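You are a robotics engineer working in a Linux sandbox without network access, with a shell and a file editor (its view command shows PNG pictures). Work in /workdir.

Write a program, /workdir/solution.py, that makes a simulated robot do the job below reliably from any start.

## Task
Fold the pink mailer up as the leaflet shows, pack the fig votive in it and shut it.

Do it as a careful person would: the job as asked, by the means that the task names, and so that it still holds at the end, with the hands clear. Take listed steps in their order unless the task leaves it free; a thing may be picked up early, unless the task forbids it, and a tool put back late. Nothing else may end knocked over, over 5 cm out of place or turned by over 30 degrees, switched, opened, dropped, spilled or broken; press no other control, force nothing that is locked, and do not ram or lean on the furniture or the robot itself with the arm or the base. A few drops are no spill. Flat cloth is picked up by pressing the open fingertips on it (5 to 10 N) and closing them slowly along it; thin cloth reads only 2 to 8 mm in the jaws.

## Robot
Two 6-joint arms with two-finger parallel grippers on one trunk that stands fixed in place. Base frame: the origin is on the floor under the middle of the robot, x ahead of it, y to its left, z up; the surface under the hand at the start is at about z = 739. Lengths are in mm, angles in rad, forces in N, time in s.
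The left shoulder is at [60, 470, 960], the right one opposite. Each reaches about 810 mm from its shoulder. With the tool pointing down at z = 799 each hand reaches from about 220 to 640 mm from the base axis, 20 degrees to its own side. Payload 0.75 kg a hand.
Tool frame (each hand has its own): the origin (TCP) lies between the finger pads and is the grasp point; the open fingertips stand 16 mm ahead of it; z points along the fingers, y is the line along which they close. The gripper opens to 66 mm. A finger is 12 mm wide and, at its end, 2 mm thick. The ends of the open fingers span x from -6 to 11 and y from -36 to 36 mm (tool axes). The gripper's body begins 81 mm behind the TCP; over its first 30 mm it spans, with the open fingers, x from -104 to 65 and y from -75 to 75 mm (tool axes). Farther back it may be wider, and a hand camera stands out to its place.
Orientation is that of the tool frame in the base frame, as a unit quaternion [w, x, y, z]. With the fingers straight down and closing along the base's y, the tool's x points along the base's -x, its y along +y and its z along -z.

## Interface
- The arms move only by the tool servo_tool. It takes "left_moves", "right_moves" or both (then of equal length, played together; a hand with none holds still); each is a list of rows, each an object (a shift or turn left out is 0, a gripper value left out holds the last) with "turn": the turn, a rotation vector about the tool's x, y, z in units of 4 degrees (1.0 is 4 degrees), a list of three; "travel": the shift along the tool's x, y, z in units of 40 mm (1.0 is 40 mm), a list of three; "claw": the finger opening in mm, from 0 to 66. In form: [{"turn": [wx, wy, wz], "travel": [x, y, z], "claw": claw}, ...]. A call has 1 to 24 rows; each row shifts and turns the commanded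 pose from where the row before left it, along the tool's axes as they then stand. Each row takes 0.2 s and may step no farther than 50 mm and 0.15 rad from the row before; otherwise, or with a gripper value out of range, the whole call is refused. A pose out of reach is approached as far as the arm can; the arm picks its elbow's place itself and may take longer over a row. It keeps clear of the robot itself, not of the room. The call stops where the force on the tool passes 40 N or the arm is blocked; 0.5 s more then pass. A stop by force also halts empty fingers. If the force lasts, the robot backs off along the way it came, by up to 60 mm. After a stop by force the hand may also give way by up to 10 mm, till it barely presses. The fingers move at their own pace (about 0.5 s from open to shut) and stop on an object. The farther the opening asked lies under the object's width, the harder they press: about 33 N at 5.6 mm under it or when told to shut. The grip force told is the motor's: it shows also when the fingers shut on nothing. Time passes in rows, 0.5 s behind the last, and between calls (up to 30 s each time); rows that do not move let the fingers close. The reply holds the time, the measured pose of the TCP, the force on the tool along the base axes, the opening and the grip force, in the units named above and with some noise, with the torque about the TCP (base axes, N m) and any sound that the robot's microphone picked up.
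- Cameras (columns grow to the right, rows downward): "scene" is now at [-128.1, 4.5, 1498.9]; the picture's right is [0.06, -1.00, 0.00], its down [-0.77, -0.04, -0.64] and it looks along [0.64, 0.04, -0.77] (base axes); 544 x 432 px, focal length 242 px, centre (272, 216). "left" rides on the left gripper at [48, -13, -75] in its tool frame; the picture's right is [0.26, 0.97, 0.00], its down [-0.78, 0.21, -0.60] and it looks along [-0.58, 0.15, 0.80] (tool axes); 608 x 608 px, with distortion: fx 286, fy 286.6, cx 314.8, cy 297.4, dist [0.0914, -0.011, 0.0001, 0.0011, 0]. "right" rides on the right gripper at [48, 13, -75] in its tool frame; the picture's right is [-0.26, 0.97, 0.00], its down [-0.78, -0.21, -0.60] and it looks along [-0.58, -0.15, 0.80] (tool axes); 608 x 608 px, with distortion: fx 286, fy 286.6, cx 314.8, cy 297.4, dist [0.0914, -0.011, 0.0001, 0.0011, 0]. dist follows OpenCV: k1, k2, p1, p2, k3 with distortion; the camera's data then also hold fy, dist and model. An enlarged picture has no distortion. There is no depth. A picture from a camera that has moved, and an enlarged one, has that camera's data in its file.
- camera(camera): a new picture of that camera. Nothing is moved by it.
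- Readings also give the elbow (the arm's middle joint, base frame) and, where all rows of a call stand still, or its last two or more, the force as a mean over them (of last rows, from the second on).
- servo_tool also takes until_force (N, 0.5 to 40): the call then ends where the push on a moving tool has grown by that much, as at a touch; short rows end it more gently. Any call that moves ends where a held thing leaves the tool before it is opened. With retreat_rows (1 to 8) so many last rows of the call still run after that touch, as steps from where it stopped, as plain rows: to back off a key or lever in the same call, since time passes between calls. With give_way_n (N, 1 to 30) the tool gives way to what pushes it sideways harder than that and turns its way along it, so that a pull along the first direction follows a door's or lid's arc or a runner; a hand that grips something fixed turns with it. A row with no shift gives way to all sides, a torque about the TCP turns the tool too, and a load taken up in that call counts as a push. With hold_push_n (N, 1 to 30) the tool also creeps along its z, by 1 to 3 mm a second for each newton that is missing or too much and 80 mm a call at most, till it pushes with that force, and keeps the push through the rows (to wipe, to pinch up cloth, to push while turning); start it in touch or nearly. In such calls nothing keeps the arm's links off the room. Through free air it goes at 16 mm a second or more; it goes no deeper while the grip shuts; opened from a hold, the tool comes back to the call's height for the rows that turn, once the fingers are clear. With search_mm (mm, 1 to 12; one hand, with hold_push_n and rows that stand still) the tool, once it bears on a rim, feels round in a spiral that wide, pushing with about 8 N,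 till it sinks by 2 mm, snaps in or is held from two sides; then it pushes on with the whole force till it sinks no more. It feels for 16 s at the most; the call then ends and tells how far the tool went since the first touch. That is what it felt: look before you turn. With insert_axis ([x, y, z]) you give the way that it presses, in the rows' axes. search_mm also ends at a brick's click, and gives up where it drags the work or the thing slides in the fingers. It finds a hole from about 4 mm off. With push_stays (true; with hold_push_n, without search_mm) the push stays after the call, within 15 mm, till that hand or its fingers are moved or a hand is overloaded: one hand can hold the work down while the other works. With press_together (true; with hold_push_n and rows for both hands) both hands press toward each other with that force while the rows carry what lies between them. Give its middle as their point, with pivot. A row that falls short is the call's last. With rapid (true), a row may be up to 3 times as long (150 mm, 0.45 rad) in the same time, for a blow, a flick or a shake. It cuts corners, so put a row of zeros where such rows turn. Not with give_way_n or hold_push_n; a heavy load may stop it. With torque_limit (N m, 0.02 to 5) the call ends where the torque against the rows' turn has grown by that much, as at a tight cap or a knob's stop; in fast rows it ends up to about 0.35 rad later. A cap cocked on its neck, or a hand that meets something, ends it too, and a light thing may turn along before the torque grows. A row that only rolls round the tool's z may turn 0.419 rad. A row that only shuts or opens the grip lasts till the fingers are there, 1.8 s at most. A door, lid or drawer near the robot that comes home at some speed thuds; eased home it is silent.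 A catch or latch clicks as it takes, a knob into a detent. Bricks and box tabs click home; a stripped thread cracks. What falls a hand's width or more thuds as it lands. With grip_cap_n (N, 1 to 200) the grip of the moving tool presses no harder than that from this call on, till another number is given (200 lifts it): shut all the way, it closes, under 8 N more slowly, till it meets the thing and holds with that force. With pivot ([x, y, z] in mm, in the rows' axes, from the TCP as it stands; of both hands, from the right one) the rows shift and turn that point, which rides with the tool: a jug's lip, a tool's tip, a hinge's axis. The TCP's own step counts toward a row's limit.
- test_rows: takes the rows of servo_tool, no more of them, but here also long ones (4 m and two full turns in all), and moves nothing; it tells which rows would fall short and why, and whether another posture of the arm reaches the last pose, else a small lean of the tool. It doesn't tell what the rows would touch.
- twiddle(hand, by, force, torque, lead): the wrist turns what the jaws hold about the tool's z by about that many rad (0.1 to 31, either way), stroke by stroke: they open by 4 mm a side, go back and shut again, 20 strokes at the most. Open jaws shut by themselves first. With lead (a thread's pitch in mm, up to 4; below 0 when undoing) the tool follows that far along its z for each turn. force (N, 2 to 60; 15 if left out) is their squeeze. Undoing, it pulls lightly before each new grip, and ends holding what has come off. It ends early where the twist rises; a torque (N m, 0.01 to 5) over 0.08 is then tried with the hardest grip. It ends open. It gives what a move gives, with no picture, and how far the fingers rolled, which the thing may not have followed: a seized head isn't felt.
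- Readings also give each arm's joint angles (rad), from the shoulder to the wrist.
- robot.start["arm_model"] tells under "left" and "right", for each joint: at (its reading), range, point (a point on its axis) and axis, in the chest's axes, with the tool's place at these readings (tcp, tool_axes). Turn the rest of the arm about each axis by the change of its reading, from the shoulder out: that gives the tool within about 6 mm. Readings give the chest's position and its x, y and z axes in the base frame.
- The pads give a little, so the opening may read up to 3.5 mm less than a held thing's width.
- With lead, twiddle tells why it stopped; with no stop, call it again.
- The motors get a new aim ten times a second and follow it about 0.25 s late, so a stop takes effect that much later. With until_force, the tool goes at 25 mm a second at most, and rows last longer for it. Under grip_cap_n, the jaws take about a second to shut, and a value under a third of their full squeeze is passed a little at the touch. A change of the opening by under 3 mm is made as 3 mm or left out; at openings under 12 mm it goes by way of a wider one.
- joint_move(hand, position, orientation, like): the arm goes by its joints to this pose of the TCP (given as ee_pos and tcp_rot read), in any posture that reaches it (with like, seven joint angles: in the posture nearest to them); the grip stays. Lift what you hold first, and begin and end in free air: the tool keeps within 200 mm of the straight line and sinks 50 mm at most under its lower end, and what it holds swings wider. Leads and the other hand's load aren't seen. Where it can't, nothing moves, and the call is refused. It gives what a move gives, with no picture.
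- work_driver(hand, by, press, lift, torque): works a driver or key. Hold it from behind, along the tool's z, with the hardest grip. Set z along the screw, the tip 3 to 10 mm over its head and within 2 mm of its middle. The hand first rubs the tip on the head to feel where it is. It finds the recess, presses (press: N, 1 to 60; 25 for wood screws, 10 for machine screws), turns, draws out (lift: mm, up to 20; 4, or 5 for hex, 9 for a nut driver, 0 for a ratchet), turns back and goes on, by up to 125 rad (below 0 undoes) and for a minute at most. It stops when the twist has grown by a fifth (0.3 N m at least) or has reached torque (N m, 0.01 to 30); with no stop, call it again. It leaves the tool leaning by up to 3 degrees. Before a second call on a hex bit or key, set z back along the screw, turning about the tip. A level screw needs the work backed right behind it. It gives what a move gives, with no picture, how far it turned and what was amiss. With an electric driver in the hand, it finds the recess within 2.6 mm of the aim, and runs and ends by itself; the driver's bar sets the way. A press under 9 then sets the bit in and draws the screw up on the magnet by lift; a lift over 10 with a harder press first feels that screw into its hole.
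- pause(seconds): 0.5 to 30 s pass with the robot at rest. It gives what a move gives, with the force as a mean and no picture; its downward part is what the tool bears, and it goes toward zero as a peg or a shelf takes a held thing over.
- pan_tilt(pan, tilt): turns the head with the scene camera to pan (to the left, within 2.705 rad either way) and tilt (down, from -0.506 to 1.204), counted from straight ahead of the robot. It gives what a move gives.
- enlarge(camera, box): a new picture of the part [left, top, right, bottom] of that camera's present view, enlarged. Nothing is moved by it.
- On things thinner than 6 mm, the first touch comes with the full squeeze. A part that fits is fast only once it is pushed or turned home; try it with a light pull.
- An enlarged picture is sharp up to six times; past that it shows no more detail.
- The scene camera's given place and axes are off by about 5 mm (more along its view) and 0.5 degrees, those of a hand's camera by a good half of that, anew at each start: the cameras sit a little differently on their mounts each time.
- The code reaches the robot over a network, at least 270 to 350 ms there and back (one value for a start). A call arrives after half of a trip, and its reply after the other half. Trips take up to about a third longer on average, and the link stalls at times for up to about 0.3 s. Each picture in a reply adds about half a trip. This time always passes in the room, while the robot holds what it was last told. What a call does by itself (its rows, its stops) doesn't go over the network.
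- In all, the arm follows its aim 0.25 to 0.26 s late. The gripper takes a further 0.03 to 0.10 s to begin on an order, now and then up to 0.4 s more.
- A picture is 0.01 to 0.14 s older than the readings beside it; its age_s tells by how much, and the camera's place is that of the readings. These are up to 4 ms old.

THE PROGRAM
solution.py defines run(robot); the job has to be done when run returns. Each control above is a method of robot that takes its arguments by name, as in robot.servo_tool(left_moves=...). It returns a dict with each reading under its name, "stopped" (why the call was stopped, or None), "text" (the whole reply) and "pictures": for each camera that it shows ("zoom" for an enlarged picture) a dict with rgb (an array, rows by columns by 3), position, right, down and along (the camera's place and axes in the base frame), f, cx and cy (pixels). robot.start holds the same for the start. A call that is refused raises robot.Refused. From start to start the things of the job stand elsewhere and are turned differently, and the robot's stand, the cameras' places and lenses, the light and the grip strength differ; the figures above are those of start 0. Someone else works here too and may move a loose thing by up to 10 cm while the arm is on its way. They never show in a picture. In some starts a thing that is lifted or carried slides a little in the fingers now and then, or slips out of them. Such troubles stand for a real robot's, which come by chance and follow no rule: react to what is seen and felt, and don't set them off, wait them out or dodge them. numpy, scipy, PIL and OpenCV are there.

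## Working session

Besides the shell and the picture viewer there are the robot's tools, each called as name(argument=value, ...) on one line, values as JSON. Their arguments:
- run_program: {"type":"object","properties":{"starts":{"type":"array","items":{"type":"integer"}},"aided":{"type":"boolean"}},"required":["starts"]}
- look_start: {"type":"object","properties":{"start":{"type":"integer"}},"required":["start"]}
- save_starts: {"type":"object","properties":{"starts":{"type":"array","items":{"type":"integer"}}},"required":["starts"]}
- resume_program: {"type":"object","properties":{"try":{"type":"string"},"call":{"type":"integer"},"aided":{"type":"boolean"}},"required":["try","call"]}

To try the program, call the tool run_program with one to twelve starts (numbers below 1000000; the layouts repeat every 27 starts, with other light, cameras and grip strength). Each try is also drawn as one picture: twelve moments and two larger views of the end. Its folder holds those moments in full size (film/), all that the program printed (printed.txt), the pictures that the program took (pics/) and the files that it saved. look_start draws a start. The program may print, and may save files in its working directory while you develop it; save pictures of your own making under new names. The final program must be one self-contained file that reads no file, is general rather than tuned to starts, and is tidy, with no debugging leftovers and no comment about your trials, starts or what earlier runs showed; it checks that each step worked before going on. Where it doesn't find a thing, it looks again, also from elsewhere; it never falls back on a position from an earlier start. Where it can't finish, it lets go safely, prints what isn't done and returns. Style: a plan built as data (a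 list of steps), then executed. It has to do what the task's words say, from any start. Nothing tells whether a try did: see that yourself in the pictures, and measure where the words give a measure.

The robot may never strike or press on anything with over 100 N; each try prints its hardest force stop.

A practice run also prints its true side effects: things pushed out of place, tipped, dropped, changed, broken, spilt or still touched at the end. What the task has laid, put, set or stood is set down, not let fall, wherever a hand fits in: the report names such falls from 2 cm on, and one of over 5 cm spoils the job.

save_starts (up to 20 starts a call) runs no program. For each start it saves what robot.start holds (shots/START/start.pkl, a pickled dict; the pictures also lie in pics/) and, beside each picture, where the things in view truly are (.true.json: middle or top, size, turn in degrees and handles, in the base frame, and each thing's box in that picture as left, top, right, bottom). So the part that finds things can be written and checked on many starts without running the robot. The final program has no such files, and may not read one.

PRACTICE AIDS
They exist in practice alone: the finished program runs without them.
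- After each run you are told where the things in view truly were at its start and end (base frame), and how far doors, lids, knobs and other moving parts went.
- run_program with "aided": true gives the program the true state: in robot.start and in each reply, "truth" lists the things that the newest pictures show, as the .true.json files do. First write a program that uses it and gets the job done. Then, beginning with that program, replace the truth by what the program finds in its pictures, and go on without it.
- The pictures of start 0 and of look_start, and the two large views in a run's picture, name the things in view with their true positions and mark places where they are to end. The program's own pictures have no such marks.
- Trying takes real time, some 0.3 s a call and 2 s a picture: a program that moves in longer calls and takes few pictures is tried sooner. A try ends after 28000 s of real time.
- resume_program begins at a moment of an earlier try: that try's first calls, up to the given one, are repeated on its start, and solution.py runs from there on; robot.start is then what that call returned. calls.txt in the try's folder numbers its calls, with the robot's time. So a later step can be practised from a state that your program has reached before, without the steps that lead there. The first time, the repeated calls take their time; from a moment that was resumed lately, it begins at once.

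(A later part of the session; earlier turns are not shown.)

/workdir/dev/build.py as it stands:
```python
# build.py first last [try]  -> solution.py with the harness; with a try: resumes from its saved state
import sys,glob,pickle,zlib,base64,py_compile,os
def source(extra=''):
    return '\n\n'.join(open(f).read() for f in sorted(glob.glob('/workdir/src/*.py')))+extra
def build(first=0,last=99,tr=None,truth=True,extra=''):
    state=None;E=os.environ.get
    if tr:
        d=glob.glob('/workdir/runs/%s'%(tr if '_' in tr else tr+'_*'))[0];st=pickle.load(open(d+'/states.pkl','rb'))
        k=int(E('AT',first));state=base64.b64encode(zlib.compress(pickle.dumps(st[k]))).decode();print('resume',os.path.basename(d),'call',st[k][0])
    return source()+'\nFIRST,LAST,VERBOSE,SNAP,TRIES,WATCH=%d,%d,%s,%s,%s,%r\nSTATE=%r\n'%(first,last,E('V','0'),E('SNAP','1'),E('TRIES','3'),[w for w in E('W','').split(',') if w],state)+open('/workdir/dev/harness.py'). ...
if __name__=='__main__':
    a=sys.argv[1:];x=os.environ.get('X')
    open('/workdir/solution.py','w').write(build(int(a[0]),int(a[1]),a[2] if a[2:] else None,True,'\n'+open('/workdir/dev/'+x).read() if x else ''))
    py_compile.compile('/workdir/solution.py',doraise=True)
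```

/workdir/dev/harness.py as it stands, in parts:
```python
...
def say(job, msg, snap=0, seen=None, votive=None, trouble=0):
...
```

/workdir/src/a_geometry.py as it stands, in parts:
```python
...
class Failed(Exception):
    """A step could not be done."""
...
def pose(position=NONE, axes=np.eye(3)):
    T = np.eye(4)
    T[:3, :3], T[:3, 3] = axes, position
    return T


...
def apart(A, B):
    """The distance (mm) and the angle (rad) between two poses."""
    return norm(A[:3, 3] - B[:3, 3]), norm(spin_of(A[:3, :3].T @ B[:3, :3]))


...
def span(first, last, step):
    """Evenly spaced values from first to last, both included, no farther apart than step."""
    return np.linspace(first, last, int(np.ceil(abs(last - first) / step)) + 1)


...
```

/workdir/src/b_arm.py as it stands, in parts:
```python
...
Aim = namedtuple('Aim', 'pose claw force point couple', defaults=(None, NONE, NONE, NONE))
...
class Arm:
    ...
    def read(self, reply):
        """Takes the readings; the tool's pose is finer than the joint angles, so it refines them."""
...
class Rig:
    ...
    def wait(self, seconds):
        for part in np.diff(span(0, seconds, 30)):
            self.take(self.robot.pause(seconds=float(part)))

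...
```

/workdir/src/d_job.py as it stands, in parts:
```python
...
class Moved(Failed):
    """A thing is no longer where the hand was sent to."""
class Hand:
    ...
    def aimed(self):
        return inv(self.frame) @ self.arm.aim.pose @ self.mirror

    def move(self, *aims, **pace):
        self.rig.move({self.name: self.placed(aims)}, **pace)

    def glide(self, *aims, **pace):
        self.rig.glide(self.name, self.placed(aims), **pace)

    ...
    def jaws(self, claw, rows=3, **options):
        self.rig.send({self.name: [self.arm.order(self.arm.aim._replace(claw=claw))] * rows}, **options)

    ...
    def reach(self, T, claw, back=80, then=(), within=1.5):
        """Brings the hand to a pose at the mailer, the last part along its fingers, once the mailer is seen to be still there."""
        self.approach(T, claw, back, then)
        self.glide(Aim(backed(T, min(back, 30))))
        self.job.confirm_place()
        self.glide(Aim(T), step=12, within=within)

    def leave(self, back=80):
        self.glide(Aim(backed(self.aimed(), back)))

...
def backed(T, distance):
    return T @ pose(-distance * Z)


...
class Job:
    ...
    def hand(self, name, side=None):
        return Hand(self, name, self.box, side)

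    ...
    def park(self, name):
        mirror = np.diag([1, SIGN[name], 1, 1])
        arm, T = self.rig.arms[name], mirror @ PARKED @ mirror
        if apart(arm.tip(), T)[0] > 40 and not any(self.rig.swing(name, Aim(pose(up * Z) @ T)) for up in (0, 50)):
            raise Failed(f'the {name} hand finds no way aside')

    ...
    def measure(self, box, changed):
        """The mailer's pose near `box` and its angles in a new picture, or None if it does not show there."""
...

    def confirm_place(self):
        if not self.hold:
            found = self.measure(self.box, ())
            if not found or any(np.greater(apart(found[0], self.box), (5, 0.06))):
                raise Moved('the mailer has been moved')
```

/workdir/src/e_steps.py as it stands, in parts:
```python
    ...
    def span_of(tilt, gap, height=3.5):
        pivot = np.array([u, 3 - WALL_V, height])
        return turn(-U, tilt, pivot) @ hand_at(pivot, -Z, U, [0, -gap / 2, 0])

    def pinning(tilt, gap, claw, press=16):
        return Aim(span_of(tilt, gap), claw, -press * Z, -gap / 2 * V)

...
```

```bash
cd /workdir; cat src/d_setup.py src/e_steps.py src/f_sides.py
```

```text
# ---------------------------------------------------------------- finding the blank and gauging the arms by it

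BLANK_MIDDLE = np.array([0, 57, 0])
# From where a hand's camera is shown the blank: the hand's bearing, tilt and roll.
VANTAGES = [(0, 18, 45), (-70, 34, -45), (0, 18, -90), (0, 40, -45), (-80, 36, 45), (0, 40, 90), (0, 40, -135),
            (0, 40, 135), (-45, 18, -90), (-90, 18, 90), (-135, 18, 0)]
# How far off the joints' zeros, the arm's stand and the camera's mount may be.
ARM_DOUBT = np.array([1, 1, 1, 2, 3, 3, 12, 12, 12, 1, 1, 1, 3, 3, 3, 0.3, 0.3, 0.3])


def pink_patch(view):
    """The middle of the largest light pink patch on the table, if it is large enough to be the blank."""
    red, green, _ = view.rgb.transpose(2, 0, 1)
    count, labels, stats, middles = cv2.connectedComponentsWithStats(np.uint8((view.pink > 0.5) & (green > 0.45 * red)))
    largest = 1 + stats[1:, cv2.CC_STAT_AREA].argmax() if count > 1 else 0
    return view.on_level(middles[largest], TABLE) if largest and stats[largest, cv2.CC_STAT_AREA] > 1000 else None


def find_blank(job):
    """Finds the flat blank with the head's camera, and takes it as the measure of where that camera stands."""
    for name in SIGN:
        job.park(name)
    for pan, tilt in [(0.05, 0.9), (0.5, 0.8), (-0.5, 0.8), (0.05, 0.9)]:
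        job.turn_head(pan, tilt)
        middle = pink_patch(job.overview)
        if middle is None:
            continue
        view = job.close_up([middle], 300)
        box = max((search_place(view, pose(middle) @ turn(Z, yaw) @ pose(-BLANK_MIDDLE), job.angles, 70, 15)
                   for yaw in range(0, 360, 30)), key=lambda box: evidence(match(view, box, job.angles, 9)[2]))
        box = fit_mailer(view, box, job.angles, [20, 20, 8, 0.7, 0.7, 5], {}, (16, 8, 5, 3))[0]
        view = job.close_up(moved(box, job.outlines()), 15)
        box = fit_mailer(view, box, job.angles, [20, 20, 8, 0.7, 0.7, 5], {})[0]
        if share_seen(view, box, job.angles)[1] > 0.7:
            job.first_place = job.box = level(box, box[2, 3])
            job.correction = job.box @ inv(box) @ job.correction
            job.overview.camera = job.box @ inv(box) @ job.overview.camera
            return
    raise Failed('the flat mailer is not in sight')


def gauge_arm(job, name, enough=14):
    """Finds how the arm truly stands and bends, from what its camera sees of the blank in many postures."""
    arm, sights = job.rig.arms[name], []
    target = moved(job.box, 10 * V) - 30 * SIGN[name] * V
    hand = Hand(job, name, pose([max(target[0], 400), *target[1:]], spun(-Z * np.pi / 2)))
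    x = np.zeros(len(ARM_DOUBT))

    def believe(x):
        arm.offsets, arm.mount = np.radians(x[:6]), arm.told_mount @ shifted(x[12:])
        arm.stand = job.box @ shifted(x[6:12]) @ inv(job.box)

    def misses(x):
        believe(x)
        return np.concatenate([((view.pixels(points, arm.camera(q)) - pixels) * sides).sum(1)
                               for view, q, points, pixels, sides in sights])

    believe(x)
    arm.slacken()
    for bearing, tilt, roll in VANTAGES:
        far, near = (Aim(turn(Z, bearing) @ turn(V, tilt) @ turn(Z, roll - bearing) @ hand_at(distance * Z, -Z, -U) @ turn(V, 10), 66)
                     for distance in (185, 80))
        if len(sights) >= enough or hand.margin([far.pose, near.pose]) < 0.05 or not hand.swing(far, near):
            continue
        for aim in (near, far):
            view = job.hand_view(name)
            box = search_place(view, job.box, job.angles, 45, 8) if len(sights) < 4 else job.box
            box = fit_mailer(view, box, job.angles, [20, 20, 20, 4, 4, 4], {}, (24, 16, 10, 6, 4, 3))[0]
            count, share = share_seen(view, box, job.angles)
            if count > 60 and share > 0.7:
                edges, pixels = found_edges(view, box, job.angles, 2)
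                sights.append((view, arm.q, edge_places(edges, job.box, job.angles), pixels, edges.sides))
                for scale in (10, 3, 0.6):
                    x = adjust(misses, x, ARM_DOUBT, scale)
                believe(x)
                arm.aim = arm.aim._replace(pose=arm.tip(arm.wanted))
            hand.glide(aim)
    job.park(name)
    job.confirm_place()
    miss = np.median(abs(misses(x))) if len(sights) >= 8 else np.inf
    say(job, f'{len(sights)} {miss:.2f} {x.round(1).tolist()}')
    if miss > 0.9:
        raise Failed(f'the {name} camera did not see the blank well enough')


def settle_frame(job):
    """Shifts all that was measured so that it lies where the arms reckon it to be."""
    middle = job.box[:3, 3]
    shift = pose(middle - np.mean([moved(arm.stand, middle) for arm in job.rig.arms.values()], axis=0))
    job.box, job.first_place, job.correction = shift @ job.box, shift @ job.first_place, shift @ job.correction
    job.overview.camera = shift @ job.overview.camera
    for arm in job.rig.arms.values():
        arm.stand = shift @ arm.stand
        arm.aim = arm.aim._replace(pose=shift @ arm.aim.pose)
# ---------------------------------------------------------------- front and back wall

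FRONT_CREASE, BACK_CREASE, LID_CREASE = (PANELS[name].point for name in ('front wall', 'back wall', 'lid'))


def on_front_wall(u, height, angle=90, lean=0, camera=U):
    """The pose that pinches the front wall from above, leaning by `lean` to the right."""
    point = FRONT_CREASE + [u, 0, height]
    return turn(-U, angle - 90, FRONT_CREASE) @ turn(V, lean, point) @ hand_at(point, -Z, camera)


def lift_front_wall(job):
    """One fingertip pins the floor at the crease while the other hooks the wall's edge and the hand rolls inward."""
    hand = job.hand('left')
    u = hand.easiest([40, 25, -25, -40], lambda u: [pose(-30 * V) @ on_front_wall(u, 0), on_front_wall(u, 0, 140)])

    def span_of(tilt, gap, height=3.5):
        pivot = np.array([u, 3 - WALL_V, height])
        return turn(-U, tilt, pivot) @ hand_at(pivot, -Z, U, [0, -gap / 2, 0])

    def pinning(tilt, gap, claw, press=16):
        return Aim(span_of(tilt, gap), claw, -press * Z, -gap / 2 * V)

    def stroke(gap):
        for tilts, pace in (((0, 16), 1), ((20, 48), 2.5)):
            hand.move(*[pinning(tilt, gap, 0) for tilt in span(*tilts, 6)], bend=pace)
            say(job, 'stroked')
            if hand.arm.gap < 35:
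                raise Failed('the finger slipped off the front wall')
        job.rig.wait(4)
        hand.move(pinning(36, gap, 0, 12), rest=0)
        hand.move(pinning(36, 66, 66, 7), step=3)
        hand.move(*[pinning(tilt, 66, 66, 7) for tilt in span(30, 0, 6)], bend=4)

    hand.reach(span_of(-2, 66, 10), 66, then=[span_of(50, 57)], within=1)
    hand.move(Aim(span_of(-2, 66, 4.5)), pinning(-2, 66, 66), step=3)
    say(job, 'pinned')
    if job.angles['front wall'] < 8:
        hand.jaws(0, rows=4, grip_cap_n=10)
        hand.move(*[pinning(tilt, 60, 0) for tilt in (-1.6, -1.2, -0.5)], rest=0)
        say(job, 'hooked')
        stroke(57)
    if job.angles['front wall'] < 20:
        hand.move(pinning(0, 66, 66), pinning(0, 52, 0), step=3, rest=3, grip_cap_n=10)
        stroke(52)
    for gap in (44, 36, 28, 20, 12, 4):
        hand.move(pinning(2, gap, gap - 3 if gap > 5 else 0, 13), step=2, grip_cap_n=20 if gap > 30 else 200)
    say(job, 'wedged')
    hand.move(*[pinning(tilt, 4, 0, 5) for tilt in [*span(5, 42, 8), *span(34, 0, 8)]], bend=4)
    hand.move(pinning(0, 40, 40, 5), step=4)
    hand.leave()
    job.park('left')


def set_front_wall(job, bend=143, seconds=50):
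    """Holds the wall over-bent until it stays upright."""
    hand, start = job.hand('left'), job.angles['front wall']
    u = hand.easiest([40, 25, -25, -40], lambda u: [on_front_wall(u, 20, angle) for angle in (start, 90, bend)])

    def bent(angle):
        return Aim(on_front_wall(u, 20, angle), 0, -6 * Z, NONE, -U * crease_moment(angle) * min(1, (angle - start) / 40))

    hand.reach(on_front_wall(u, 20, start), 30, then=[bent(bend).pose])
    hand.pinch()
    hand.move(*[bent(angle) for angle in span(start, bend, 8)], bend=4)
    say(job, 'bent')
    job.rig.wait(seconds)
    hand.move(*[Aim(on_front_wall(u, 20, angle)) for angle in span(bend - 10, 90, 10)], bend=5)
    hand.jaws(30)
    hand.leave()
    job.park('left')


def heeled(part):
    """The blank with its right side lifted, by this part of the full way."""
    return pose(4 * part * Z) @ turn(-V, 27 * part, -137 * U)


def hold_to_heel(job, name):
    """Takes the front wall, lifts the blank's right side by it while the lid lies flat, and turns the lid to the right hand."""
    job.let_go()
    holder, heel = job.hand(name, 'right'), job.angles['back wall'] < 15
    goal = job.place_ahead(355, -106, U, 30, lowest=53)

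    def way(grip):
        up = [heeled(part) @ grip for part in span(0, 1, 0.25)] if heel else [grip, pose(4 * Z) @ grip]
        return up + [between(np.eye(4), inv(job.box) @ goal, part) @ up[-1] for part in span(0.1, 1, 0.15)]

    grips = [on_front_wall(u, 18, 87, lean, -U) for u, lean in [(-22, 5), (-22, 10), (-32, 9)]]
    job.grip = holder.easiest(grips, lambda grip: way(grip) + [inv(job.box) @ goal @ grip])
    holder.reach(job.grip, 30, then=way(job.grip))
    holder.pinch()
    holder.glide(*map(Aim, way(job.grip)), step=8, bend=3, within=2)
    job.box = goal
    say(job, 'heeled', snap=1)
    holder.confirm_pinch()


def set_down(holder):
    holder = holder.job.hand(holder.name, 'right')
    holder.move(Aim(holder.job.grip, 0), step=8, bend=3)
    holder.release()


def raise_back_wall(job, bend=144, lid_back=55, seconds=50):
    """The right hand takes the lid and carries it forward, which bends the back wall up and the lid back."""
    holder, hand, start = job.hand('left', 'right'), job.hand('right'), job.angles['back wall']

    def carrying(in_jaws, wall, lid, heel=0):
        floor = heeled(heel) @ turn(U, -2 * heel, FRONT_CREASE)
        T = floor @ job.place('lid', back_wall=wall, lid=lid) @ in_jaws
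        hinge = moved(floor @ job.place('back wall', back_wall=wall), LID_CREASE)
        along, across = np.array([[0, cos(wall), sin(wall)], [0, -sin(wall), cos(wall)]]) @ floor[:3, :3].T
        sideways = (crease_moment(wall) - crease_moment(lid)) / 0.059 * min(1, (wall - way[0][0]) / 15)
        force = sideways * across - np.interp(wall, [0, 20, 90, 140], [0, 3, 3, 1]) * along
        return Aim(T, 0, force, moved(inv(T), hinge), crease_moment(lid) * U)

    way = [(0, 0, 1), (15, 10, 0.95), (30, 10, 0.6), (45, 8, 0.25), (60, 5, 0), (75, 0, 0), (90, 0, 0)]
    way += [(wall, -lid_back * (wall - 90) / (bend - 90), 0) for wall in span(100, bend, 12)]
    if start >= 15:
        way = [(start, job.angles['lid'], 0)] + [(wall, min(lid, job.angles['lid']), 0) for wall, lid, _ in way if wall > start + 8]
    grips = [hand_at([47, 190, CARD / 2], [-1, swerve, -0.09], -V) for swerve in (0, 0.1, 0.2)]
    in_jaws = hand.easiest(grips, lambda grip: [carrying(grip, *angles).pose for angles in way])
    aims = [carrying(in_jaws, *angles) for angles in way]
    hand.reach(aims[0].pose, 60, back=115, then=[aim.pose for aim in aims], within=3)
    say(job, 'there', snap=1)
    hand.pinch()
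    for aim, (wall, lid, heel) in zip(aims[1:], way[1:]):
        hold = heeled(heel) @ turn(U, np.interp(wall, [90, 125], [0, 16]), FRONT_CREASE) @ job.grip
        together((hand, [aim]), (holder, [Aim(hold, 0, -0.7 * aim.force[1] * V - 3 * Z * (heel == 0))]), step=8, bend=4)
    say(job, 'bent', snap=1)
    job.rig.wait(seconds)
    rest = [Aim(job.place('lid', back_wall=wall, lid=lid) @ in_jaws) for wall, lid in [(115, -0.8 * lid_back), (90, -0.55 * lid_back)]]
    together((hand, rest), (holder, [Aim(turn(U, out, FRONT_CREASE) @ job.grip) for out in (14, -5)]), step=8, bend=4)
    hand.jaws(50)
    say(job, 'free')
    hand.leave(110)
    job.park('right')
# ---------------------------------------------------------------- ears and side walls

# A fingertip's way from behind an ear until the ear is over-bent: its place, the hand's lean, nod, roll and opening.
EAR_WAYS = {
    'front': [(116, -84, 27, 25, 0, 0, 0), (125, -68, 28, 25, 0, 0, 0), (122, -46, 29, 25, 0, 0, 0),
              (109, -30, 29, 22, -3, 0, 0), (90, -22, 30, 18, -7, 0, 0), (73, -24, 30, 15, -10, 0, 0),
              (63, -30, 29, 15, -10, 0, 0), (55, -38, 29, 15, -10, 0, 0)],
    'back': [(119, 86, 26, 30, 0, 30, 50), (125, 65, 28, 30, 0, 30, 50), (120, 45, 30, 30, 0, 30, 50),
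             (108, 31, 31, 21, 6, 30, 40), (94, 25, 32, 12, 12, 30, 24), (73, 26, 32, 5, 17, 30, 14),
             (61, 35, 31, 5, 20, 30, 14), (53, 46, 30, 5, 20, 30, 14)],
}


def fingertip(u, v, z, lean, nod, roll, gap):
    """One fingertip at a point; the hand leans to the right, nods toward the front, and is rolled."""
    point = np.array([u, v, z], float)
    return Aim(turn(U, nod, point) @ turn(V, lean, point) @ turn(Z, roll, point) @ hand_at(point, -Z, -U, [0, gap / 2, 0]), gap)


def beside(point, tilt, finger=0, nod=0):
    """The pose that closes across the side wall, tilted outward, with the point `finger` mm out from between the tips."""
    along = [-sin(tilt) * cos(nod), sin(nod), -cos(tilt) * cos(nod)]
    return hand_at(np.array(point, float), along, -V, [0, -finger, 0])


SIDE_CREASE = PANELS['right outer wall'].point
SIDE_GRIP = beside([EAR_U, 31, 29], 3, nod=22)


def choose_work_place(job):
    """Squarely before the robot, as near as the hands can work, and drawn forward from what stands behind the blank."""
    for x in range(350, 390, 5):
        job.work_place = job.place_ahead(x, -90, V, -55)
        if all(Hand(job, name, job.work_place).margin([on_front_wall(45, 30, 84, 25, -U)]) > 0.22 for name in SIGN):
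            break


def hold_and_place(job, name, first, grip, layers=1):
    """Pinches the mailer at `first`, sets it at the work place if it stands elsewhere, and bears down on it at `grip`."""
    holder, goal = job.hand(name), job.work_place
    shift = inv(holder.frame) @ goal @ inv(job.box) @ holder.frame
    away = any(np.greater(apart(job.box, goal), (10, 0.06)))
    way = [pose(4 * Z) @ between(np.eye(4), shift, part) @ grip for part in (0, 0.33, 0.67, 1)] * away
    holder.reach(first, 26, back=70, then=way)
    holder.pinch(layers)
    if away:
        holder.glide(*map(Aim, way), Aim(shift @ grip), step=8, bend=3)
        job.box = goal
    job.hand(name).move(Aim(grip, 0, -6 * Z))
    say(job, 'holds')
    holder.confirm_pinch(layers)
    job.look()


def hold_front(job, name):
    """A hand pinches the front wall on its own side."""
    job.let_go()
    lean = 16 if job.angles[f'{name} outer wall'] > 20 else 25
    hold_and_place(job, name, *[on_front_wall(45, 30, angle, lean, -U) for angle in (job.angles['front wall'], 88)])


def hold_side(job, name):
    """A hand pinches the locked side wall on its own side."""
    job.let_go()
    hold_and_place(job, name, SIDE_GRIP, SIDE_GRIP, layers=3)


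def hold_ear(job, name):
    """A hand pinches the back ear on its own side and presses it to the floor, which draws the back wall upright."""
    job.take_hold(Hold(hold_front, OTHER[name], Hand.release))
    holder, start = job.hand(name), job.angles['back wall']

    def grip(wall):
        return turn(U, wall - 90, BACK_CREASE) @ SIDE_GRIP

    holder.reach(grip(start), 34, back=60, then=[grip(93)])
    holder.pinch(grip_cap_n=20)
    holder.move(*[Aim(grip(wall), 0, -3 * Z) for wall in span(start, 91, 5)], bend=3, rest=0)
    holder.move(Aim(grip(92), 0, -6 * Z), rest=3, grip_cap_n=200)
    say(job, 'down')
    eased = turn(U, -4, BACK_CREASE) @ holder.tip()
    holder.move(Aim(eased, 0, -4 * Z, moved(inv(eased), BACK_CREASE + EAR_U * U)), bend=2)
    job.angles['back wall'] = 88
    say(job, 'holds')
    job.let_go()


def fold_ear(job, side, wall, seconds=3):
    """A fingertip pushes the ear round until it lies nearly flat on its wall; it springs back to a right angle."""
    hand = job.hand(side)
    aims = [fingertip(*place) for place in EAR_WAYS[wall]]
    hand.reach(aims[0].pose, aims[0].claw, back=70, then=[aim.pose for aim in aims], within=3)
    hand.move(*aims[1:], step=8, bend=4)
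    job.rig.wait(seconds)
    say(job, 'held')
    hand.move(*aims[-2:2:-1], step=6, bend=4)
    hand.leave(70)
    job.park(side)


def raise_outer_wall(job, side, v=-25):
    """The holder heels the blank so that a finger gets under the side flap, which the finger then lifts."""
    holder, hand = job.hand(OTHER[side]), job.hand(side)
    grip = holder.aimed()

    def lifting(angle):
        point = SIDE_CREASE + [104 * cos(angle) + 2 * sin(angle), v, 104 * sin(angle) + 4 * cos(angle)]
        return beside(point, np.interp(angle, [0, 90], [60, 25]), 33)

    arc = [lifting(angle) for angle in span(0, 96, 8)]
    holder.move(Aim(turn(V, 6, SIDE_CREASE) @ grip), step=4, bend=2)
    hand.reach(pose(36 * U + 2 * Z) @ arc[0], 66, back=50, then=arc)
    hand.glide(Aim(arc[0]), step=8)
    say(job, 'under')
    together((hand, [Aim(arc[2])]), (holder, [Aim(grip, 0, -6 * Z)]), step=4, bend=2)
    hand.move(*map(Aim, arc[3:]), step=10, bend=4)
    say(job, 'up')
    hand.move(*map(Aim, arc[-2:3:-1]), step=10, bend=4)
    hand.glide(Aim(pose(45 * U) @ arc[4]))
    job.park(side)


# The inner fingertip's way that folds the inner wall over and down: its u and z, the hand's tilt, nod and opening.
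INNER_WALL_WAY = [(178, 42, 45, 0, 30), (160, 68, 42, 0, 36), (135, 88, 38, 0, 44), (108, 99, 34, 0, 52),
                  (86, 102, 30, 0, 60), (66, 96, 30, 0, 60), (51, 82, 30, 2, 60), (45, 63, 28, 5, 58),
                  (46, 45, 20, 8, 50), (51, 30, 12, 11, 42), (56, 17, 5, 13, 35), (61, 12, 0, 14, 29)]


def lock_inner_wall(job, side, v=-8):
    """One finger folds the inner wall over the ears while the other backs the outer wall; a squeeze clicks it home."""
    hand, clicks = job.hand(side), job.rig.clicks

    def squeezing(z, tilt=0, press=0):
        return Aim(beside([89.5, v, z], tilt, 4.5, 14), 0, -press * Z)

    aims = [Aim(beside([u, v, z], tilt, -gap / 2, nod), gap) for u, z, tilt, nod, gap in INNER_WALL_WAY]
    hand.reach(pose(20 * U) @ aims[0].pose, aims[0].claw, back=40, then=[aim.pose for aim in aims], within=3)
    hand.move(*aims, step=8, bend=4)
    say(job, 'over')
    for _ in range(4):
        hand.move(squeezing(12), step=3, rest=4, grip_cap_n=200)
        say(job, 'squeezed')
        if hand.arm.gap > 11:
            hand.move(squeezing(12, 10), squeezing(12), bend=2)
            say(job, 'rocked')
        hand.jaws(0, grip_cap_n=7)
        hand.move(squeezing(7, press=8), step=1.5, rest=2)
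        say(job, 'slid')
        if job.rig.clicks > clicks:
            break
        hand.move(Aim(beside([90.5, v, 14], 0, 10, 14), 20), step=3)
    else:
        raise Failed(f'the {side} inner wall did not click')
    hand.move(Aim(squeezing(10).pose, 26), step=3, rest=2)
    hand.leave(80)
    job.park(side)
    locked = {f'{side} outer wall': 90, f'{side} wall top': 82, f'{side} inner wall': 97,
              f'{side} front ear': 90, f'{side} back ear': 90}
    job.angles.update(locked)
    job.fixed.update(locked)
```

```bash
cd /workdir; cat src/g_votive.py src/h_lid.py src/p_plan.py; cat dev/x6.py
```

```text
# ---------------------------------------------------------------- the votive

VOTIVE_RADIUS, VOTIVE_HEIGHT, LABEL_RADIUS = 26, 35, 22.5
FIG, OTHER_SCENTS = 276, (2, 115)                       # the hues of the labels on the lids
# Balls (middle and radius) that cover the open right hand, in the tip's frame.
HAND_BALLS = np.array([(0, s * y, z, r) for s in (-1, 1) for y, z, r in
                       [(36, -5, 8), (41, -25, 14), (47, -50, 21), (55, -75, 26), (58, -106, 28), (20, -106, 28)]]
                      + [(54, 13, -102, 31), (-50, 0, -131, 32), (-92, 0, -131, 32), (0, 0, -140, 45), (0, 0, -190, 45)])


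def find_label(view, hue, z):
    """The middle and the radius of the round, lettered label of this hue, taken to lie level at height z; or None."""
    hues, saturation, value = cv2.cvtColor(view.rgb / 255, cv2.COLOR_RGB2HSV).transpose(2, 0, 1)
    tinted = (abs((hues - hue + 180) % 360 - 180) < 24) & (saturation > 0.3 + 0.25 * (hue < 20)) & (value > 0.15)
    found = []
    for outline in cv2.findContours(np.uint8(tinted), cv2.RETR_EXTERNAL, cv2.CHAIN_APPROX_NONE)[0]:
        hull = cv2.convexHull(outline)
        if cv2.contourArea(hull) > 100:
            points = np.float32(view.on_level(hull[:, 0], z)[:, :2])
            middle, radius = cv2.minEnclosingCircle(points)
            roundness = cv2.contourArea(points) / (np.pi * radius ** 2)
            inside = cv2.fillConvexPoly(np.zeros(tinted.shape, np.uint8), hull, 1) > 0
            if 0.75 < radius / LABEL_RADIUS < 1.35 and roundness > 0.7 and 0.02 < 1 - tinted[inside].mean() < 0.45:
                found.append((roundness, np.array([*middle, z]), radius))
    return max(found, key=lambda entry: entry[0])[1:] if found else None


def views_round(job):
    """Pictures of the table round the mailer: from the head, from each parked hand, and from the head again."""
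    yield job.close_up([job.box[:3, 3]], 330)
    yield from map(job.hand_view, ('right', 'left'))
    yield job.close_up([job.box[:3, 3]], 550)


def find_votives(job):
    """The feet of the fig votive, and of the other ones that are seen with it."""
    for view in views_round(job):
        labels = [find_label(view, hue, job.box[2, 3] + VOTIVE_HEIGHT + 6) for hue in (FIG, *OTHER_SCENTS)]
        if labels[0]:
            return [label[0] - VOTIVE_HEIGHT * Z for label in labels if label]
    raise Failed('the fig votive is not in sight')


def sight_votive(job, near):
    """The fig votive's foot as the right hand's camera sees it; the label's size tells how far off it is."""
    view = job.hand_view('right')
    label = find_label(view, FIG, near[2] + VOTIVE_HEIGHT)
    if not label:
        raise Moved('the fig votive is no longer before the hand')
    eye = view.camera[:3, 3]
    say(job, f'label {label[0].round(1)} {label[1]:.1f}', votive=eye + (label[0] - eye) * LABEL_RADIUS / label[1] - VOTIVE_HEIGHT * Z)
    return eye + (label[0] - eye) * LABEL_RADIUS / label[1] - VOTIVE_HEIGHT * Z


def on_votive(foot, bearing, lean):
    """The pose that takes a votive by its sides, with the hand leaning toward the bearing."""
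    out = np.array([cos(bearing), sin(bearing), 0])
    return hand_at(foot + 25 * Z, -sin(lean) * out - cos(lean) * Z, out, [0, 0, -10])


def votive_grasp(job, foot, others):
    """The bearing and lean with which the right hand reaches the votive, most upright and clear of what stands near."""
    arm = job.rig.arms['right']
    toward = arm.links.points[1] - foot
    rim = np.array([(VOTIVE_RADIUS * cos(a), VOTIVE_RADIUS * sin(a), VOTIVE_HEIGHT) for a in range(0, 360, 15)])
    near = np.vstack([moved(job.box, job.outlines()), *[other + rim for other in others]])

    def merit(grasp):
        T = on_votive(foot, *grasp)
        way = [backed(T, 90), backed(T, 45), T, pose(40 * Z) @ backed(T, 20)]
        gap = min((norm(moved(T, HAND_BALLS[:, :3])[:, None] - near, axis=2).T - HAND_BALLS[:, 3]).min() for T in way)
        return min(gap, 14) - 0.4 * grasp[1] + 100 * min(arm.route(way)[0], 0.16)

    bearing = np.degrees(np.arctan2(toward[1], toward[0]))
    return max([(bearing + swerve, lean) for swerve in (0, -15, 15, 30, 45) for lean in range(24, 56, 4)], key=merit)


def take_votive(job, foot, others):
    """Closes in on the votive under the hand's camera, grips it and lifts it; gives the hand's lean."""
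    hand, (bearing, lean) = Hand(job, 'right', np.eye(4)), votive_grasp(job, foot, others)
    T = on_votive(foot, bearing, lean)
    hand.approach(T, 66, 90, then=[pose(40 * Z) @ backed(T, 20)])
    for back, allowed in ((40, 30), (0, 8)):
        seen = sight_votive(job, foot)
        if norm(seen - foot) > allowed:
            raise Moved('the fig votive has been moved')
        foot, T = seen, on_votive(seen, bearing, lean)
        hand.glide(Aim(backed(T, back)), step=12, within=1.5)
    say(job, f'there {bearing:.0f} {lean}')
    hand.jaws(0, rows=6, grip_cap_n=25)
    confirm_votive(hand)
    hand.glide(Aim(pose(15 * Z) @ T), Aim(pose(40 * Z) @ backed(T, 20)), step=10)
    confirm_votive(hand)
    return lean


def confirm_votive(hand):
    say(hand.job, f'gap {hand.arm.gap} {hand.arm.grip}')
    if not 2 * VOTIVE_RADIUS - 9 < hand.arm.gap < 2 * VOTIVE_RADIUS + 3:
        raise Failed('the fig votive is not in the hand')


def put_votive(job, lean):
    """Carries the votive round the lid and over the wall, and sets it on the floor of the box."""
    hand, start = job.hand('right'), job.hand('right').aimed()
    tip = max(lean - 36, 0)

    def way(choice):
        foot = np.array([choice[0], 10, CARD])
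        T = on_votive(foot + VOTIVE_RADIUS * sin(tip) * Z, choice[1], lean)
        T = turn(T[:3, 1], -tip, foot) @ T
        above = pose(85 * Z - 18 * V) @ T
        u, v, z = start[:3, 3]
        corners = [(max(u, 215), v - 30, z + 25), (215, min(v, 120), 100), (170, -5, 105), above[:3, 3]]
        carried = [pose(corner, between(start, above, part)[:3, :3]) for corner, part in zip(corners, (0.1, 0.35, 0.7, 1))]
        return carried + [pose(35 * Z - 6 * V) @ T, T]

    poses = way(hand.easiest([(u, bearing) for u in (0, 12, 24) for bearing in (-90, -80, -70)], way))
    hand.glide(*map(Aim, poses[:-2]), step=14, bend=4, within=2)
    confirm_votive(hand)
    hand.glide(Aim(poses[-2]), Aim(pose(6 * Z) @ poses[-1]), step=6, within=1.5)
    hand.move(Aim(poses[-1], None, -3 * Z), step=1.5, rest=2)
    say(job, 'down', snap=1)
    hand.move(Aim(poses[-1], 66), rest=3)
    hand.glide(Aim(poses[-2]), Aim(poses[-3]), step=10)
    job.park('right')


def pack_votive(job):
    def packed(foot):
        return all(abs(moved(inv(job.box), foot)[:2]) < (65, 40))

    foot, *others = find_votives(job)
    say(job, 'found', votive=foot)
    if not packed(foot):
        put_votive(job, take_votive(job, foot, others))
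        job.look()
        if not packed(find_votives(job)[0]):
            raise Failed('the fig votive is not in the box')
# ---------------------------------------------------------------- the lid

TUCK_CREASE = PANELS['tuck flap'].point
ON_TUCK = hand_at([50, TUCK_V + 30, CARD / 2], [-cos(20), -sin(20), 0], V)
# A fingertip's way from behind a wing until it is over-bent: its u and z on the flat lid, the hand's lean and nod.
WING_WAY = [(114, -18, 45, 0), (114, 2, 45, 2), (107, 22, 48, 10), (93, 36, 52, 17), (77, 40, 56, 22),
            (60, 35, 60, 26), (48, 24, 62, 28), (43, 14, 62, 28)]


def hold_tuck(job, name):
    """A hand pinches the tuck flap from its own side."""
    job.let_go()
    hand, grip = job.hand(name), job.place('tuck flap') @ ON_TUCK
    later = [(-18, 70), (-18, 142)] if name == 'left' else [(45, 66)]
    hand.reach(grip @ pose(3 * V), 26, back=60, within=2,
               then=[job.place('tuck flap', lid=lid, tuck_flap=tuck) @ ON_TUCK for lid, tuck in later])
    hand.move(Aim(grip, 0), rest=3, grip_cap_n=200)
    say(job, 'holds')
    hand.confirm_pinch()


def leave_tuck(hand):
    """Opens, and goes off over the flap's free edge and to the side."""
    clear = hand.tip() @ pose(5 * V)
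    hand.move(Aim(clear, 30), rest=3)
    hand.glide(Aim(clear @ pose([25, 0, -12])), Aim(clear @ pose([35, 0, -70])), step=10)


def bend_tuck(job, lid, tuck):
    """The holder brings the lid and the tuck flap to these angles, and bears down a little while the lid is upright."""
    hand = job.hand(job.hold.hand)
    grip = inv(job.place('tuck flap')) @ hand.tip()

    def bearing(lid, tuck):
        T = job.place('tuck flap', lid=lid, tuck_flap=tuck) @ grip
        crease = moved(inv(T) @ job.place('lid', lid=lid), TUCK_CREASE + 50 * U)
        return Aim(T, 0, -np.interp(lid, [0, 30], [3, 0]) * Z, crease)

    first = np.array([job.angles['lid'], job.angles['tuck flap']])
    steps = [first + ([lid, tuck] - first) * part for part in span(0, 1, 8 / max(*abs([lid, tuck] - first), 1))[1:]]
    hand.move(*[bearing(*angles) for angles in steps], step=8, bend=4)
    job.angles.update({'lid': lid, 'tuck flap': tuck})
    say(job, 'bent')
    hand.confirm_pinch()


def crease_tuck(job, bend=142, seconds=8):
    """The holder rolls the tuck flap well past a right angle."""
    bend_tuck(job, -18, bend)
    job.rig.wait(seconds)
    bend_tuck(job, -18, 66)


def fold_wing(job, side, seconds=4):
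    """A fingertip pushes the wing round until it lies nearly flat on the lid, which the other hand holds."""
    hand, lid = job.hand(side), job.place('lid')

    def pushing(u, z, lean, nod):
        along = [-sin(lean) * cos(nod), -cos(lean) * cos(nod), -sin(nod)]
        return Aim(lid @ hand_at([u, LID_V + 62, z], along, -V), 0)

    aims = [pushing(*place) for place in WING_WAY]
    hand.reach(aims[0].pose, 0, back=60, then=[aim.pose for aim in aims], within=3)
    hand.move(*aims[1:], step=8, bend=4)
    say(job, 'pushed')
    job.rig.wait(seconds)
    hand.move(*aims[-2:2:-1], step=6, bend=4)
    hand.leave(60)
    job.park(side)


def draw_lid(job):
    """Bends the lid forward until its wings are in the box; it springs back to about upright."""
    bend_tuck(job, 15, 70)
    job.look()
    bend_tuck(job, 46, 70)
    job.rig.wait(3)
    job.look()
    bend_tuck(job, 16, 70)
    job.let_go()


def on_corner(job, lid, tuck, gap=None, roll=0, u=28, leg=28, steep=26):
    """One fingertip on the lid and the other on the tuck flap, astride their crease; `roll` lifts the second one off."""
    on_lid = TUCK_CREASE + [u, -leg, -CARD / 2]
    across = moved(turn(U, tuck, TUCK_CREASE), TUCK_CREASE + [u, leg, -CARD / 2]) - on_lid
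    out, gap = np.cross(unit(across), U), gap or norm(across)
    T = pose(unit(across) * gap / 2) @ hand_at(on_lid, -cos(steep) * U - sin(steep) * out, out, [-4.8, 0, 0])
    return Aim(job.place('lid', lid=lid) @ turn(U, -roll, on_lid) @ T, gap)


def tuck_in(job, tuck=118):
    """The left hand squeezes the tuck flap inward, carries the lid down until the flap is behind the front wall, and presses it home."""
    hand, lid, first = job.hand('left'), job.angles['lid'], job.angles['tuck flap']
    wide = on_corner(job, lid - 4, first - 8, 62)
    hand.reach(wide.pose, wide.claw, back=100, then=[on_corner(job, angle, tuck).pose for angle in (lid, 45, 68)], within=2)
    say(job, 'astride')
    hand.move(*[on_corner(job, lid + 3, angle) for angle in span(first - 8, tuck, 8)], step=4, bend=3)
    say(job, 'squeezed', snap=1)
    hand.move(*[on_corner(job, angle, tuck) for angle in span(lid, 69, 6)[1:]], step=6, bend=3)
    say(job, 'in', snap=1)
    hand.move(on_corner(job, 69, tuck, 44, 22), on_corner(job, 69, tuck, 56, 48), step=4, bend=4)
    say(job, 'off')
    for angle in (76, 83, 90, 93):
        hand.move(on_corner(job, angle, tuck, 56, 48 + angle - 69)._replace(force=-3 * Z * (angle > 85)), step=3, bend=3)
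    say(job, 'home', snap=1)
    hand.glide(Aim(pose(40 * Z) @ hand.aimed()), step=4)
    hand.glide(Aim(pose(60 * Z) @ hand.aimed()))
    job.park('left')
    job.angles['tuck flap'] = 89
# ---------------------------------------------------------------- the plan

# A step: what it is called, its action, how the mailer is held for it, and the angles that must be seen at its end.
Step = namedtuple('Step', 'text action hold ends', defaults=(None, {}))
HEELED, EAR, SIDE = Hold(hold_to_heel, 'left', set_down), Hold(hold_ear, 'right', Hand.release), Hold(hold_side, 'left', Hand.release)
FRONT = {name: Hold(hold_front, name, Hand.release) for name in SIGN}
TUCK = {name: Hold(hold_tuck, name, leave_tuck) for name in SIGN}

PLAN = [
    Step('find the blank', find_blank),
    Step('gauge the left arm', partial(gauge_arm, name='left')),
    Step('gauge the right arm', partial(gauge_arm, name='right')),
    Step('settle the frame', settle_frame),
    Step('choose where to work', choose_work_place),
    Step('lift the front wall', lift_front_wall, ends={'front wall': (38, 100)}),
    Step('set the front wall', set_front_wall, ends={'front wall': (82, 100)}),
    Step('raise the back wall', raise_back_wall, HEELED, {'back wall': (76, 100), 'lid': (-50, -5)}),
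    *[Step(f'fold the {side} {wall} ear', partial(fold_ear, side=side, wall=wall), FRONT[OTHER[side]],
           {f'{side} {wall} ear': (70, 108)}) for side in ('right', 'left') for wall in ('back', 'front')],
    *[Step(f'raise the {side} outer wall', partial(raise_outer_wall, side=side), FRONT[OTHER[side]],
           {f'{side} outer wall': (30, 64)}) for side in ('left', 'right')],
    Step('lock the left inner wall', partial(lock_inner_wall, side='left'), EAR),
    Step('lock the right inner wall', partial(lock_inner_wall, side='right'), SIDE),
    Step('pack the fig votive', pack_votive),
    Step('crease the tuck flap', crease_tuck, TUCK['left'], {'tuck flap': (45, 90)}),
    *[Step(f'fold the {side} wing', partial(fold_wing, side=side), TUCK[OTHER[side]], {f'{side} lid wing': (72, 115)})
      for side in ('right', 'left')],
    Step('draw the lid forward', draw_lid, TUCK['right'], {'lid': (-12, 40)}),
    Step('tuck the lid in', tuck_in, ends={'lid': (80, 100)}),
]


def is_done(job, step):
    """Looks at the mailer and tells whether it stands as the step ought to leave it."""
    job.look(*step.ends)
    return all(low <= job.angles[panel] <= high for panel, (low, high) in step.ends.items())


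def carry_out(job, step, tries=4):
    """Does a step; where that fails, takes the hands off, looks how things stand and begins the step anew."""
    for tries_left in reversed(range(tries)):
        try:
            job.take_hold(step.hold)
            step.action(job)
            job.angles.update({panel: np.mean(limits) for panel, limits in step.ends.items()})
            if is_done(job, step):
                return
            raise Failed('the card does not stand as it should')
        except Failed as trouble:
            say(job, f'TROUBLE {trouble}', trouble=1)
            if not tries_left or job.box is None:
                raise
        job.back_off()
        if is_done(job, step) and step.ends:
            return


def run(robot):
    job = Job(robot)
    for number, step in enumerate(PLAN):
        try:
            carry_out(job, step)
        except (Failed, robot.Refused) as trouble:
            print(f'Could not {step.text}: {trouble}. Not done:', '; '.join(later.text for later in PLAN[number:]))
            with suppress(Failed, robot.Refused):
                job.back_off()
            return
    print('The mailer is folded, packed and shut.')
def lift_front_wall(job):
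  for cap,press,piece in VARS:
    hand = job.hand('left');u=-40
    def span_of(tilt, gap, height=3.5):
        pivot = np.array([u, 3 - WALL_V, height])
        return turn(-U, tilt, pivot) @ hand_at(pivot, -Z, U, [0, -gap / 2, 0])
    def pinning(tilt, gap, claw, press=press):
        return Aim(span_of(tilt, gap), claw, -press * Z, -gap / 2 * V)
    def show(m):
        T=hand.tip();g=hand.arm.gap;B,ang=true_box(job);d=inv(job.box)@B;a=ang.get('front wall',0)
        edge=np.array([u,d[1,3]-WALL_V-58.2*cos(a),1.5+58.2*sin(a)]);e=moved(inv(T),edge)
        print(m,'f',a,'box %.1f'%d[1,3],'gap',g,hand.arm.grip,'pin',moved(T,[0,-g/2,0])[1:].round(1),'over %.1f'%(1.5-e[2]),'tilt %.1f'%np.degrees(np.arcsin(T[2,1])),'F',(job.box[:3,:3].T@hand.arm.force).round(),hand.arm.heading[1:3])
    print('variant',cap,press,piece)
    hand.reach(span_of(-2, 66, 10), 66, then=[span_of(50, 57)], within=1)
    hand.move(Aim(span_of(-2, 66, 4.5)), pinning(-2, 66, 66), step=3)
    hand.jaws(0, rows=4, grip_cap_n=cap);show('shut')
    hand.move(*[pinning(tilt, 60, 0) for tilt in (-1.6, -1.2, -0.5)], rest=0)
    for t in range(0,48,piece):
        hand.move(*[pinning(tilt, 57, 0) for tilt in span(t,t+piece,6)],bend=2.5,rest=0);show(t+piece)
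        if hand.arm.gap<30: break
    job.back_off();job.look('front wall')
  raise Failed('x')
VARS=[(10,16,8),(10,16,8),(10,23,8)]
PLAN[5]=PLAN[5]._replace(action=lift_front_wall)
```

```bash
cd /workdir; python - <<'E'
import re
s=open('src/e_steps.py').read()
a=s.index("    def pinning(tilt, gap, claw, press=16):"); b=s.index("    for gap in (44, 36, 28, 20, 12, 4):")
new='''    def pinning(tilt, gap, claw, press=21):
        return Aim(span_of(tilt, gap), claw, -press * Z, -gap / 2 * V)

    def stroke(rest):
        """Lifts the wall from its rest; one that lies flat offers little edge to hook, so it is lifted a short way only."""
        gap, most = np.interp(rest, [5, 25], [57, 52]), 24 if rest < 6 else 48
        hand.move(pinning(-2, 66, 66), step=3)
        hand.jaws(0, rows=4, grip_cap_n=10)
        hand.move(*[pinning(tilt, gap + 3, 0) for tilt in (-1.6, -1.2, -0.5)], rest=0)
        for tilt in range(12, most + 1, 12):
            hand.move(*[pinning(part, gap, 0) for part in span(tilt - 12, tilt, 6)], bend=1 if tilt < 20 else 2.5, rest=0)
            say(job, f'stroked {tilt}')
            if hand.arm.gap < 35:
                break
        else:
            job.rig.wait(4)
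            hand.move(pinning(0.75 * tilt, gap, 0, 12), rest=0)
        hand.move(pinning(0.75 * tilt, 66, 66, 7), step=3)
        hand.move(*[pinning(part, 66, 66, 7) for part in span(0.6 * tilt, 0, 6)], bend=4)

    hand.reach(span_of(-2, 66, 10), 66, then=[span_of(50, 57)], within=1)
    hand.move(Aim(span_of(-2, 66, 4.5)), pinning(-2, 66, 66, 7), step=3)
    for strokes_left in reversed(range(7)):
        if job.angles['front wall'] > 33:
            break
        if not strokes_left:
            raise Failed('the front wall does not stay up')
        stroke(job.angles['front wall'])
        job.confirm_place('front wall')
        say(job, 'rests %.0f' % job.angles['front wall'])
'''
s=s[:a]+new+s[b:]
open('src/e_steps.py','w').write(s)
s=open('src/d_job.py').read()
s=s.replace('''    def confirm_place(self):
        if not self.hold:
            found = self.measure(self.box, ())
            if not found or any(np.greater(apart(found[0], self.box), (5, 0.06))):
                raise Moved('the mailer has been moved')
''','''    def confirm_place(self, *changed):
        """Makes sure that the mailer is still where the hands take it to be, and measures the creases `changed`."""
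        if not self.hold:
            found = self.measure(self.box, changed)
            if not found or any(np.greater(apart(found[0], self.box), (5, 0.06))):
                raise Moved('the mailer has been moved')
            self.angles.update({panel: found[1][panel] for panel in changed})
''')
s=s.replace('''            hand.leave(70)
        self.park(name)''','''            lifted = pose(5 * Z) @ hand.aimed()
            hand.glide(Aim(lifted), Aim(backed(lifted, 70)), step=10)
        self.park(name)''')
open('src/d_job.py','w').write(s)
E
W=lift python dev/build.py 5 6 059_start2
```

```text
resume 059_start2 call 113
```

resume_program(try="059_start2", call=113, aided=true)

```text
start 2: the program ran to its end; ended at 420 s after 79 calls; force stops 1, the hardest at 40 N; side effects: none; picture: runs/064_start2/film.png
truly, at the start (base frame, mm): pink mailer middle [322.0, 124.0, 742.0], turned -45.0 degrees; fig votive middle [546.0, -90.0, 768.0], turned -23.0 degrees; pink mailer inside top [325.0, 127.0, 744.0], turned -45.0 degrees; pink mailer back wall middle [383.0, 185.0, 743.0], turned to 0.2 degrees (shut 90.0, open 0.0); grey silicone mat middle [411.0, 195.0, 741.0], turned -135.0 degrees; pink mailer left back ear middle [304.0, 261.0, 743.0], turned to -0.0 degrees (shut 90.0, open 0.0); pink mailer lid middle [442.0, 244.0, 743.0], turned to 0.1 degrees (shut 90.0, open 0.0); pink mailer left lid wing middle [373.0, 315.0, 743.0], turned to 0.0 degrees (shut 90.0, open 0.0); pink mailer left outer wall middle [238.0, 207.0, 742.0], turned to -0.0 degrees (shut 90.0, open 0.0); pink mailer right back ear middle [459.0, 106.0, 743.0], turned to -0.0 degrees (shut 90.0, open 0.0); pink mailer left wall top middle [215.0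, 230.0, 742.0], turned to -0.0 degrees (shut 90.0, open 0.0); pink mailer right lid wing middle [513.0, 175.0, 743.0], turned to 0.0 degrees (shut 90.0, open 0.0); pink mailer right outer wall middle [405.0, 40.0, 742.0], turned to -0.0 degrees (shut 90.0, open 0.0); pink mailer tuck flap middle [499.0, 301.0, 744.0], turned to -0.0 degrees (shut 90.0, open 0.0); pink mailer front wall middle [261.0, 63.0, 742.0], turned to 0.0 degrees (shut 90.0, open 0.0); pink mailer left inner wall middle [192.0, 253.0, 742.0], turned to -0.0 degrees (shut 90.0, open 0.0)
truly, at the end (base frame, mm): pink mailer middle [332.0, 125.0, 742.0], turned -46.0 degrees; fig votive middle [546.0, -90.0, 768.0], turned -23.0 degrees; pink mailer inside top [335.0, 128.0, 744.0], turned -46.0 degrees; stencil wallet middle [457.0, 606.0, 906.0], turned -135.0 degrees; pink mailer left lid wing middle [386.0, 316.0, 743.0], turned to 0.1 degrees (shut 90.0, open 0.0); pink mailer left back ear middle [316.0, 263.0, 743.0], turned to 0.1 degrees (shut 90.0, open 0.0); baking paper roll middle [404.0, 680.0, 887.0], turned -135.0 degrees; cling film box middle [360.0, 706.0, 932.0], turned -135.0 degrees; pink mailer left inner wall middle [204.0, 256.0, 742.0], turned to -0.0 degrees (shut 90.0, open 0.0); pink mailer lid middle [454.0, 245.0, 743.0], turned to 0.0 degrees (shut 90.0, open 0.0); pink mailer left wall top middle [227.0, 233.0, 742.0], turned to -0.0 degrees (shut 90.0, open 0.0); pink mailer left outer wall middle [250.0, 210.0, 742.0], turned to -0.0 degrees (shut 90.0, open 0.0); pink mailer tuck flap middle [512.0, 301.0, 744.0], turned to -0.2 degrees (shut 90.0, open 0.0); grey silicone mat middle [411.0, 195.0, 741.0], turned -135.0 degrees; pink mailer back wall middle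 [394.0, 186.0, 743.0], turned to 0.3 degrees (shut 90.0, open 0.0); pink mailer left front ear middle [213.0, 162.0, 770.0], turned to -1.1 degrees (shut 90.0, open 0.0)
truly, parts that move: pink mailer back wall turns from 90 (shut) to 0 (open) degrees: 0.2 at the start, 0.2 to 1.4 on the way, 0.3 at the end; pink mailer left back ear turns from 90 (shut) to 0 (open) degrees: -0 at the start, -0 to 0.1 on the way, 0.1 at the end; pink mailer lid turns from 90 (shut) to 0 (open) degrees: 0.1 at the start, -0 to 0.3 on the way, 0 at the end; pink mailer left lid wing turns from 90 (shut) to 0 (open) degrees: 0 at the start, 0 to 0.1 on the way, 0.1 at the end; pink mailer left outer wall turns from 90 (shut) to 0 (open) degrees: -0 at the start, -0 to 0.7 on the way, -0 at the end; pink mailer right back ear turns from 90 (shut) to 0 (open) degrees: -0 at the start, -0 to 0.4 on the way, 0.4 at the end; pink mailer left wall top turns from 90 (shut) to 0 (open) degrees: -0 at the start, -0 to -0 on the way, -0 at the end; pink mailer right lid wing turns from 90 (shut) to 0 (open) degrees: 0 at the start, 0 to 0 on the way, 0 at the end
== 5 lift the front wall (113, 200s)
  stroked 12 box 0,0,0 0/0 fig 310,7,27/0 f=15 |l 39,-83,10 e-1,-2,1 r0,0,0 F10,-3,18 g60 
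  stroked 24 box 0,0,0 0/0 f=27 |l 39,-81,16 e-1,-2,1 r0,0,0 F3,-3,24 g59 
  rests 11 box 0,1,0 0/0 f=12 |l 39,-88,3 e-1,-1,0 r0,0,0 F-9,3,9 g66 
  stroked 12 box 0,1,0 0/0 f=26 |l 39,-82,9 e-1,-2,0 r0,0,0 F9,-3,18 g55 
  stroked 24 box 0,1,0 0/0 f=38 Lfe=-4 |l 39,-80,15 e-1,-1,0 r0,0,0 F6,-2,28 g55 
   [137 stop: row 6 (left hand): the force on the tool passed its limit at 40 ]
TROUBLE stopped in row 6 (left hand): the force on the tool passed its limit at 40 N (the readings are from after the stop); the commanded pose is now the measured one ['lift_front_wall:970', 'stroke:953', 'move:640', 'move:378']
  TROUBLE stopped in row 6 (left hand): the force on the tool passed its limit at 40 N (the readings are from after the stop); the commanded pose is now the measured one box 0,3,0 0/0 f=42 |l 40,-78,17 e0,-2,-3 r8,0,0 F-2,0,5 g55 
  stroked 12 box 0,0,0 0/0 f=34 Lfe=-1 |l 39,-80,9 e-1,0,0 r0,0,0 F9,-3,19 g56 
  stroked 24 box 0,0,0 0/0 f=46 Lfe=-5 |l 39,-78,15 e-1,1,1 r0,0,0 F3,1,27 g55 
  stroked 36 box 0,0,0 0/0 f=56 Lfe=-8 |l 40,-77,20 e0,-2,0 r1,-1,0 F-10,-2,25 g52 
  stroked 48 box 1,0,0 0/0 f=68 Lfe=1 |l 41,-73,23 e1,-2,0 r1,-1,0 F-14,-3,28 g52 
  seen 226 0.98 err 0,1,0 Lfe-7
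  rests 41 box 2,1,0 -1/0 f=41 Lfe=7 |l 40,-88,3 e0,-1,0 r0,0,0 F-9,2,10 g66 
   [160 stop: row 7 (left hand): the held thing left the tool; the commanded p]
   [164 stop: row 4 (left hand): the held thing left the tool; the commanded p]
   [166 stop: row 3 (left hand): the held thing left the tool; the commanded p]
  wedged box 1,0,0 -1/0 f=85 Lfe=1 |l 39,-56,3 e-1,-1,0 r0,0,0 F5,-2,5 g4 
  end box 0,0,0 0/0 
== 6 set the front wall (174, 338s)
  end box 0,-1,0 0/0 Lfe=-1
```

```bash
cd /workdir; python - <<'E'
s=open('src/e_steps.py').read()
s=s.replace("def pinning(tilt, gap, claw, press=21):","def pinning(tilt, gap, claw, press):")
s=s.replace('''        gap, most = np.interp(rest, [5, 25], [57, 52]), 24 if rest < 6 else 48
        hand.move(pinning(-2, 66, 66), step=3)
        hand.jaws(0, rows=4, grip_cap_n=10)
        hand.move(*[pinning(tilt, gap + 3, 0) for tilt in (-1.6, -1.2, -0.5)], rest=0)
        for tilt in range(12, most + 1, 12):
            hand.move(*[pinning(part, gap, 0) for part in span(tilt - 12, tilt, 6)], bend=1 if tilt < 20 else 2.5, rest=0)
''','''        gap = np.interp(rest, [5, 25], [57, 52])
        most, press, squeeze = (24, 20, 10) if rest < 6 else (48, 16, 7)
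        hand.move(pinning(-2, 66, 66, press), step=3)
        hand.jaws(0, rows=6, grip_cap_n=squeeze)
        hand.move(*[pinning(tilt, gap + 3, 0, press) for tilt in (-1.6, -1.2, -0.5)], rest=0)
        for tilt in range(12, most + 1, 12):
            hand.move(*[pinning(part, gap, 0, press) for part in span(tilt - 12, tilt, 6)], bend=1.5, rest=0)
''')
open('src/e_steps.py','w').write(s)
E
W=lift python dev/build.py 5 5 059_start2
```

```text
resume 059_start2 call 113
```

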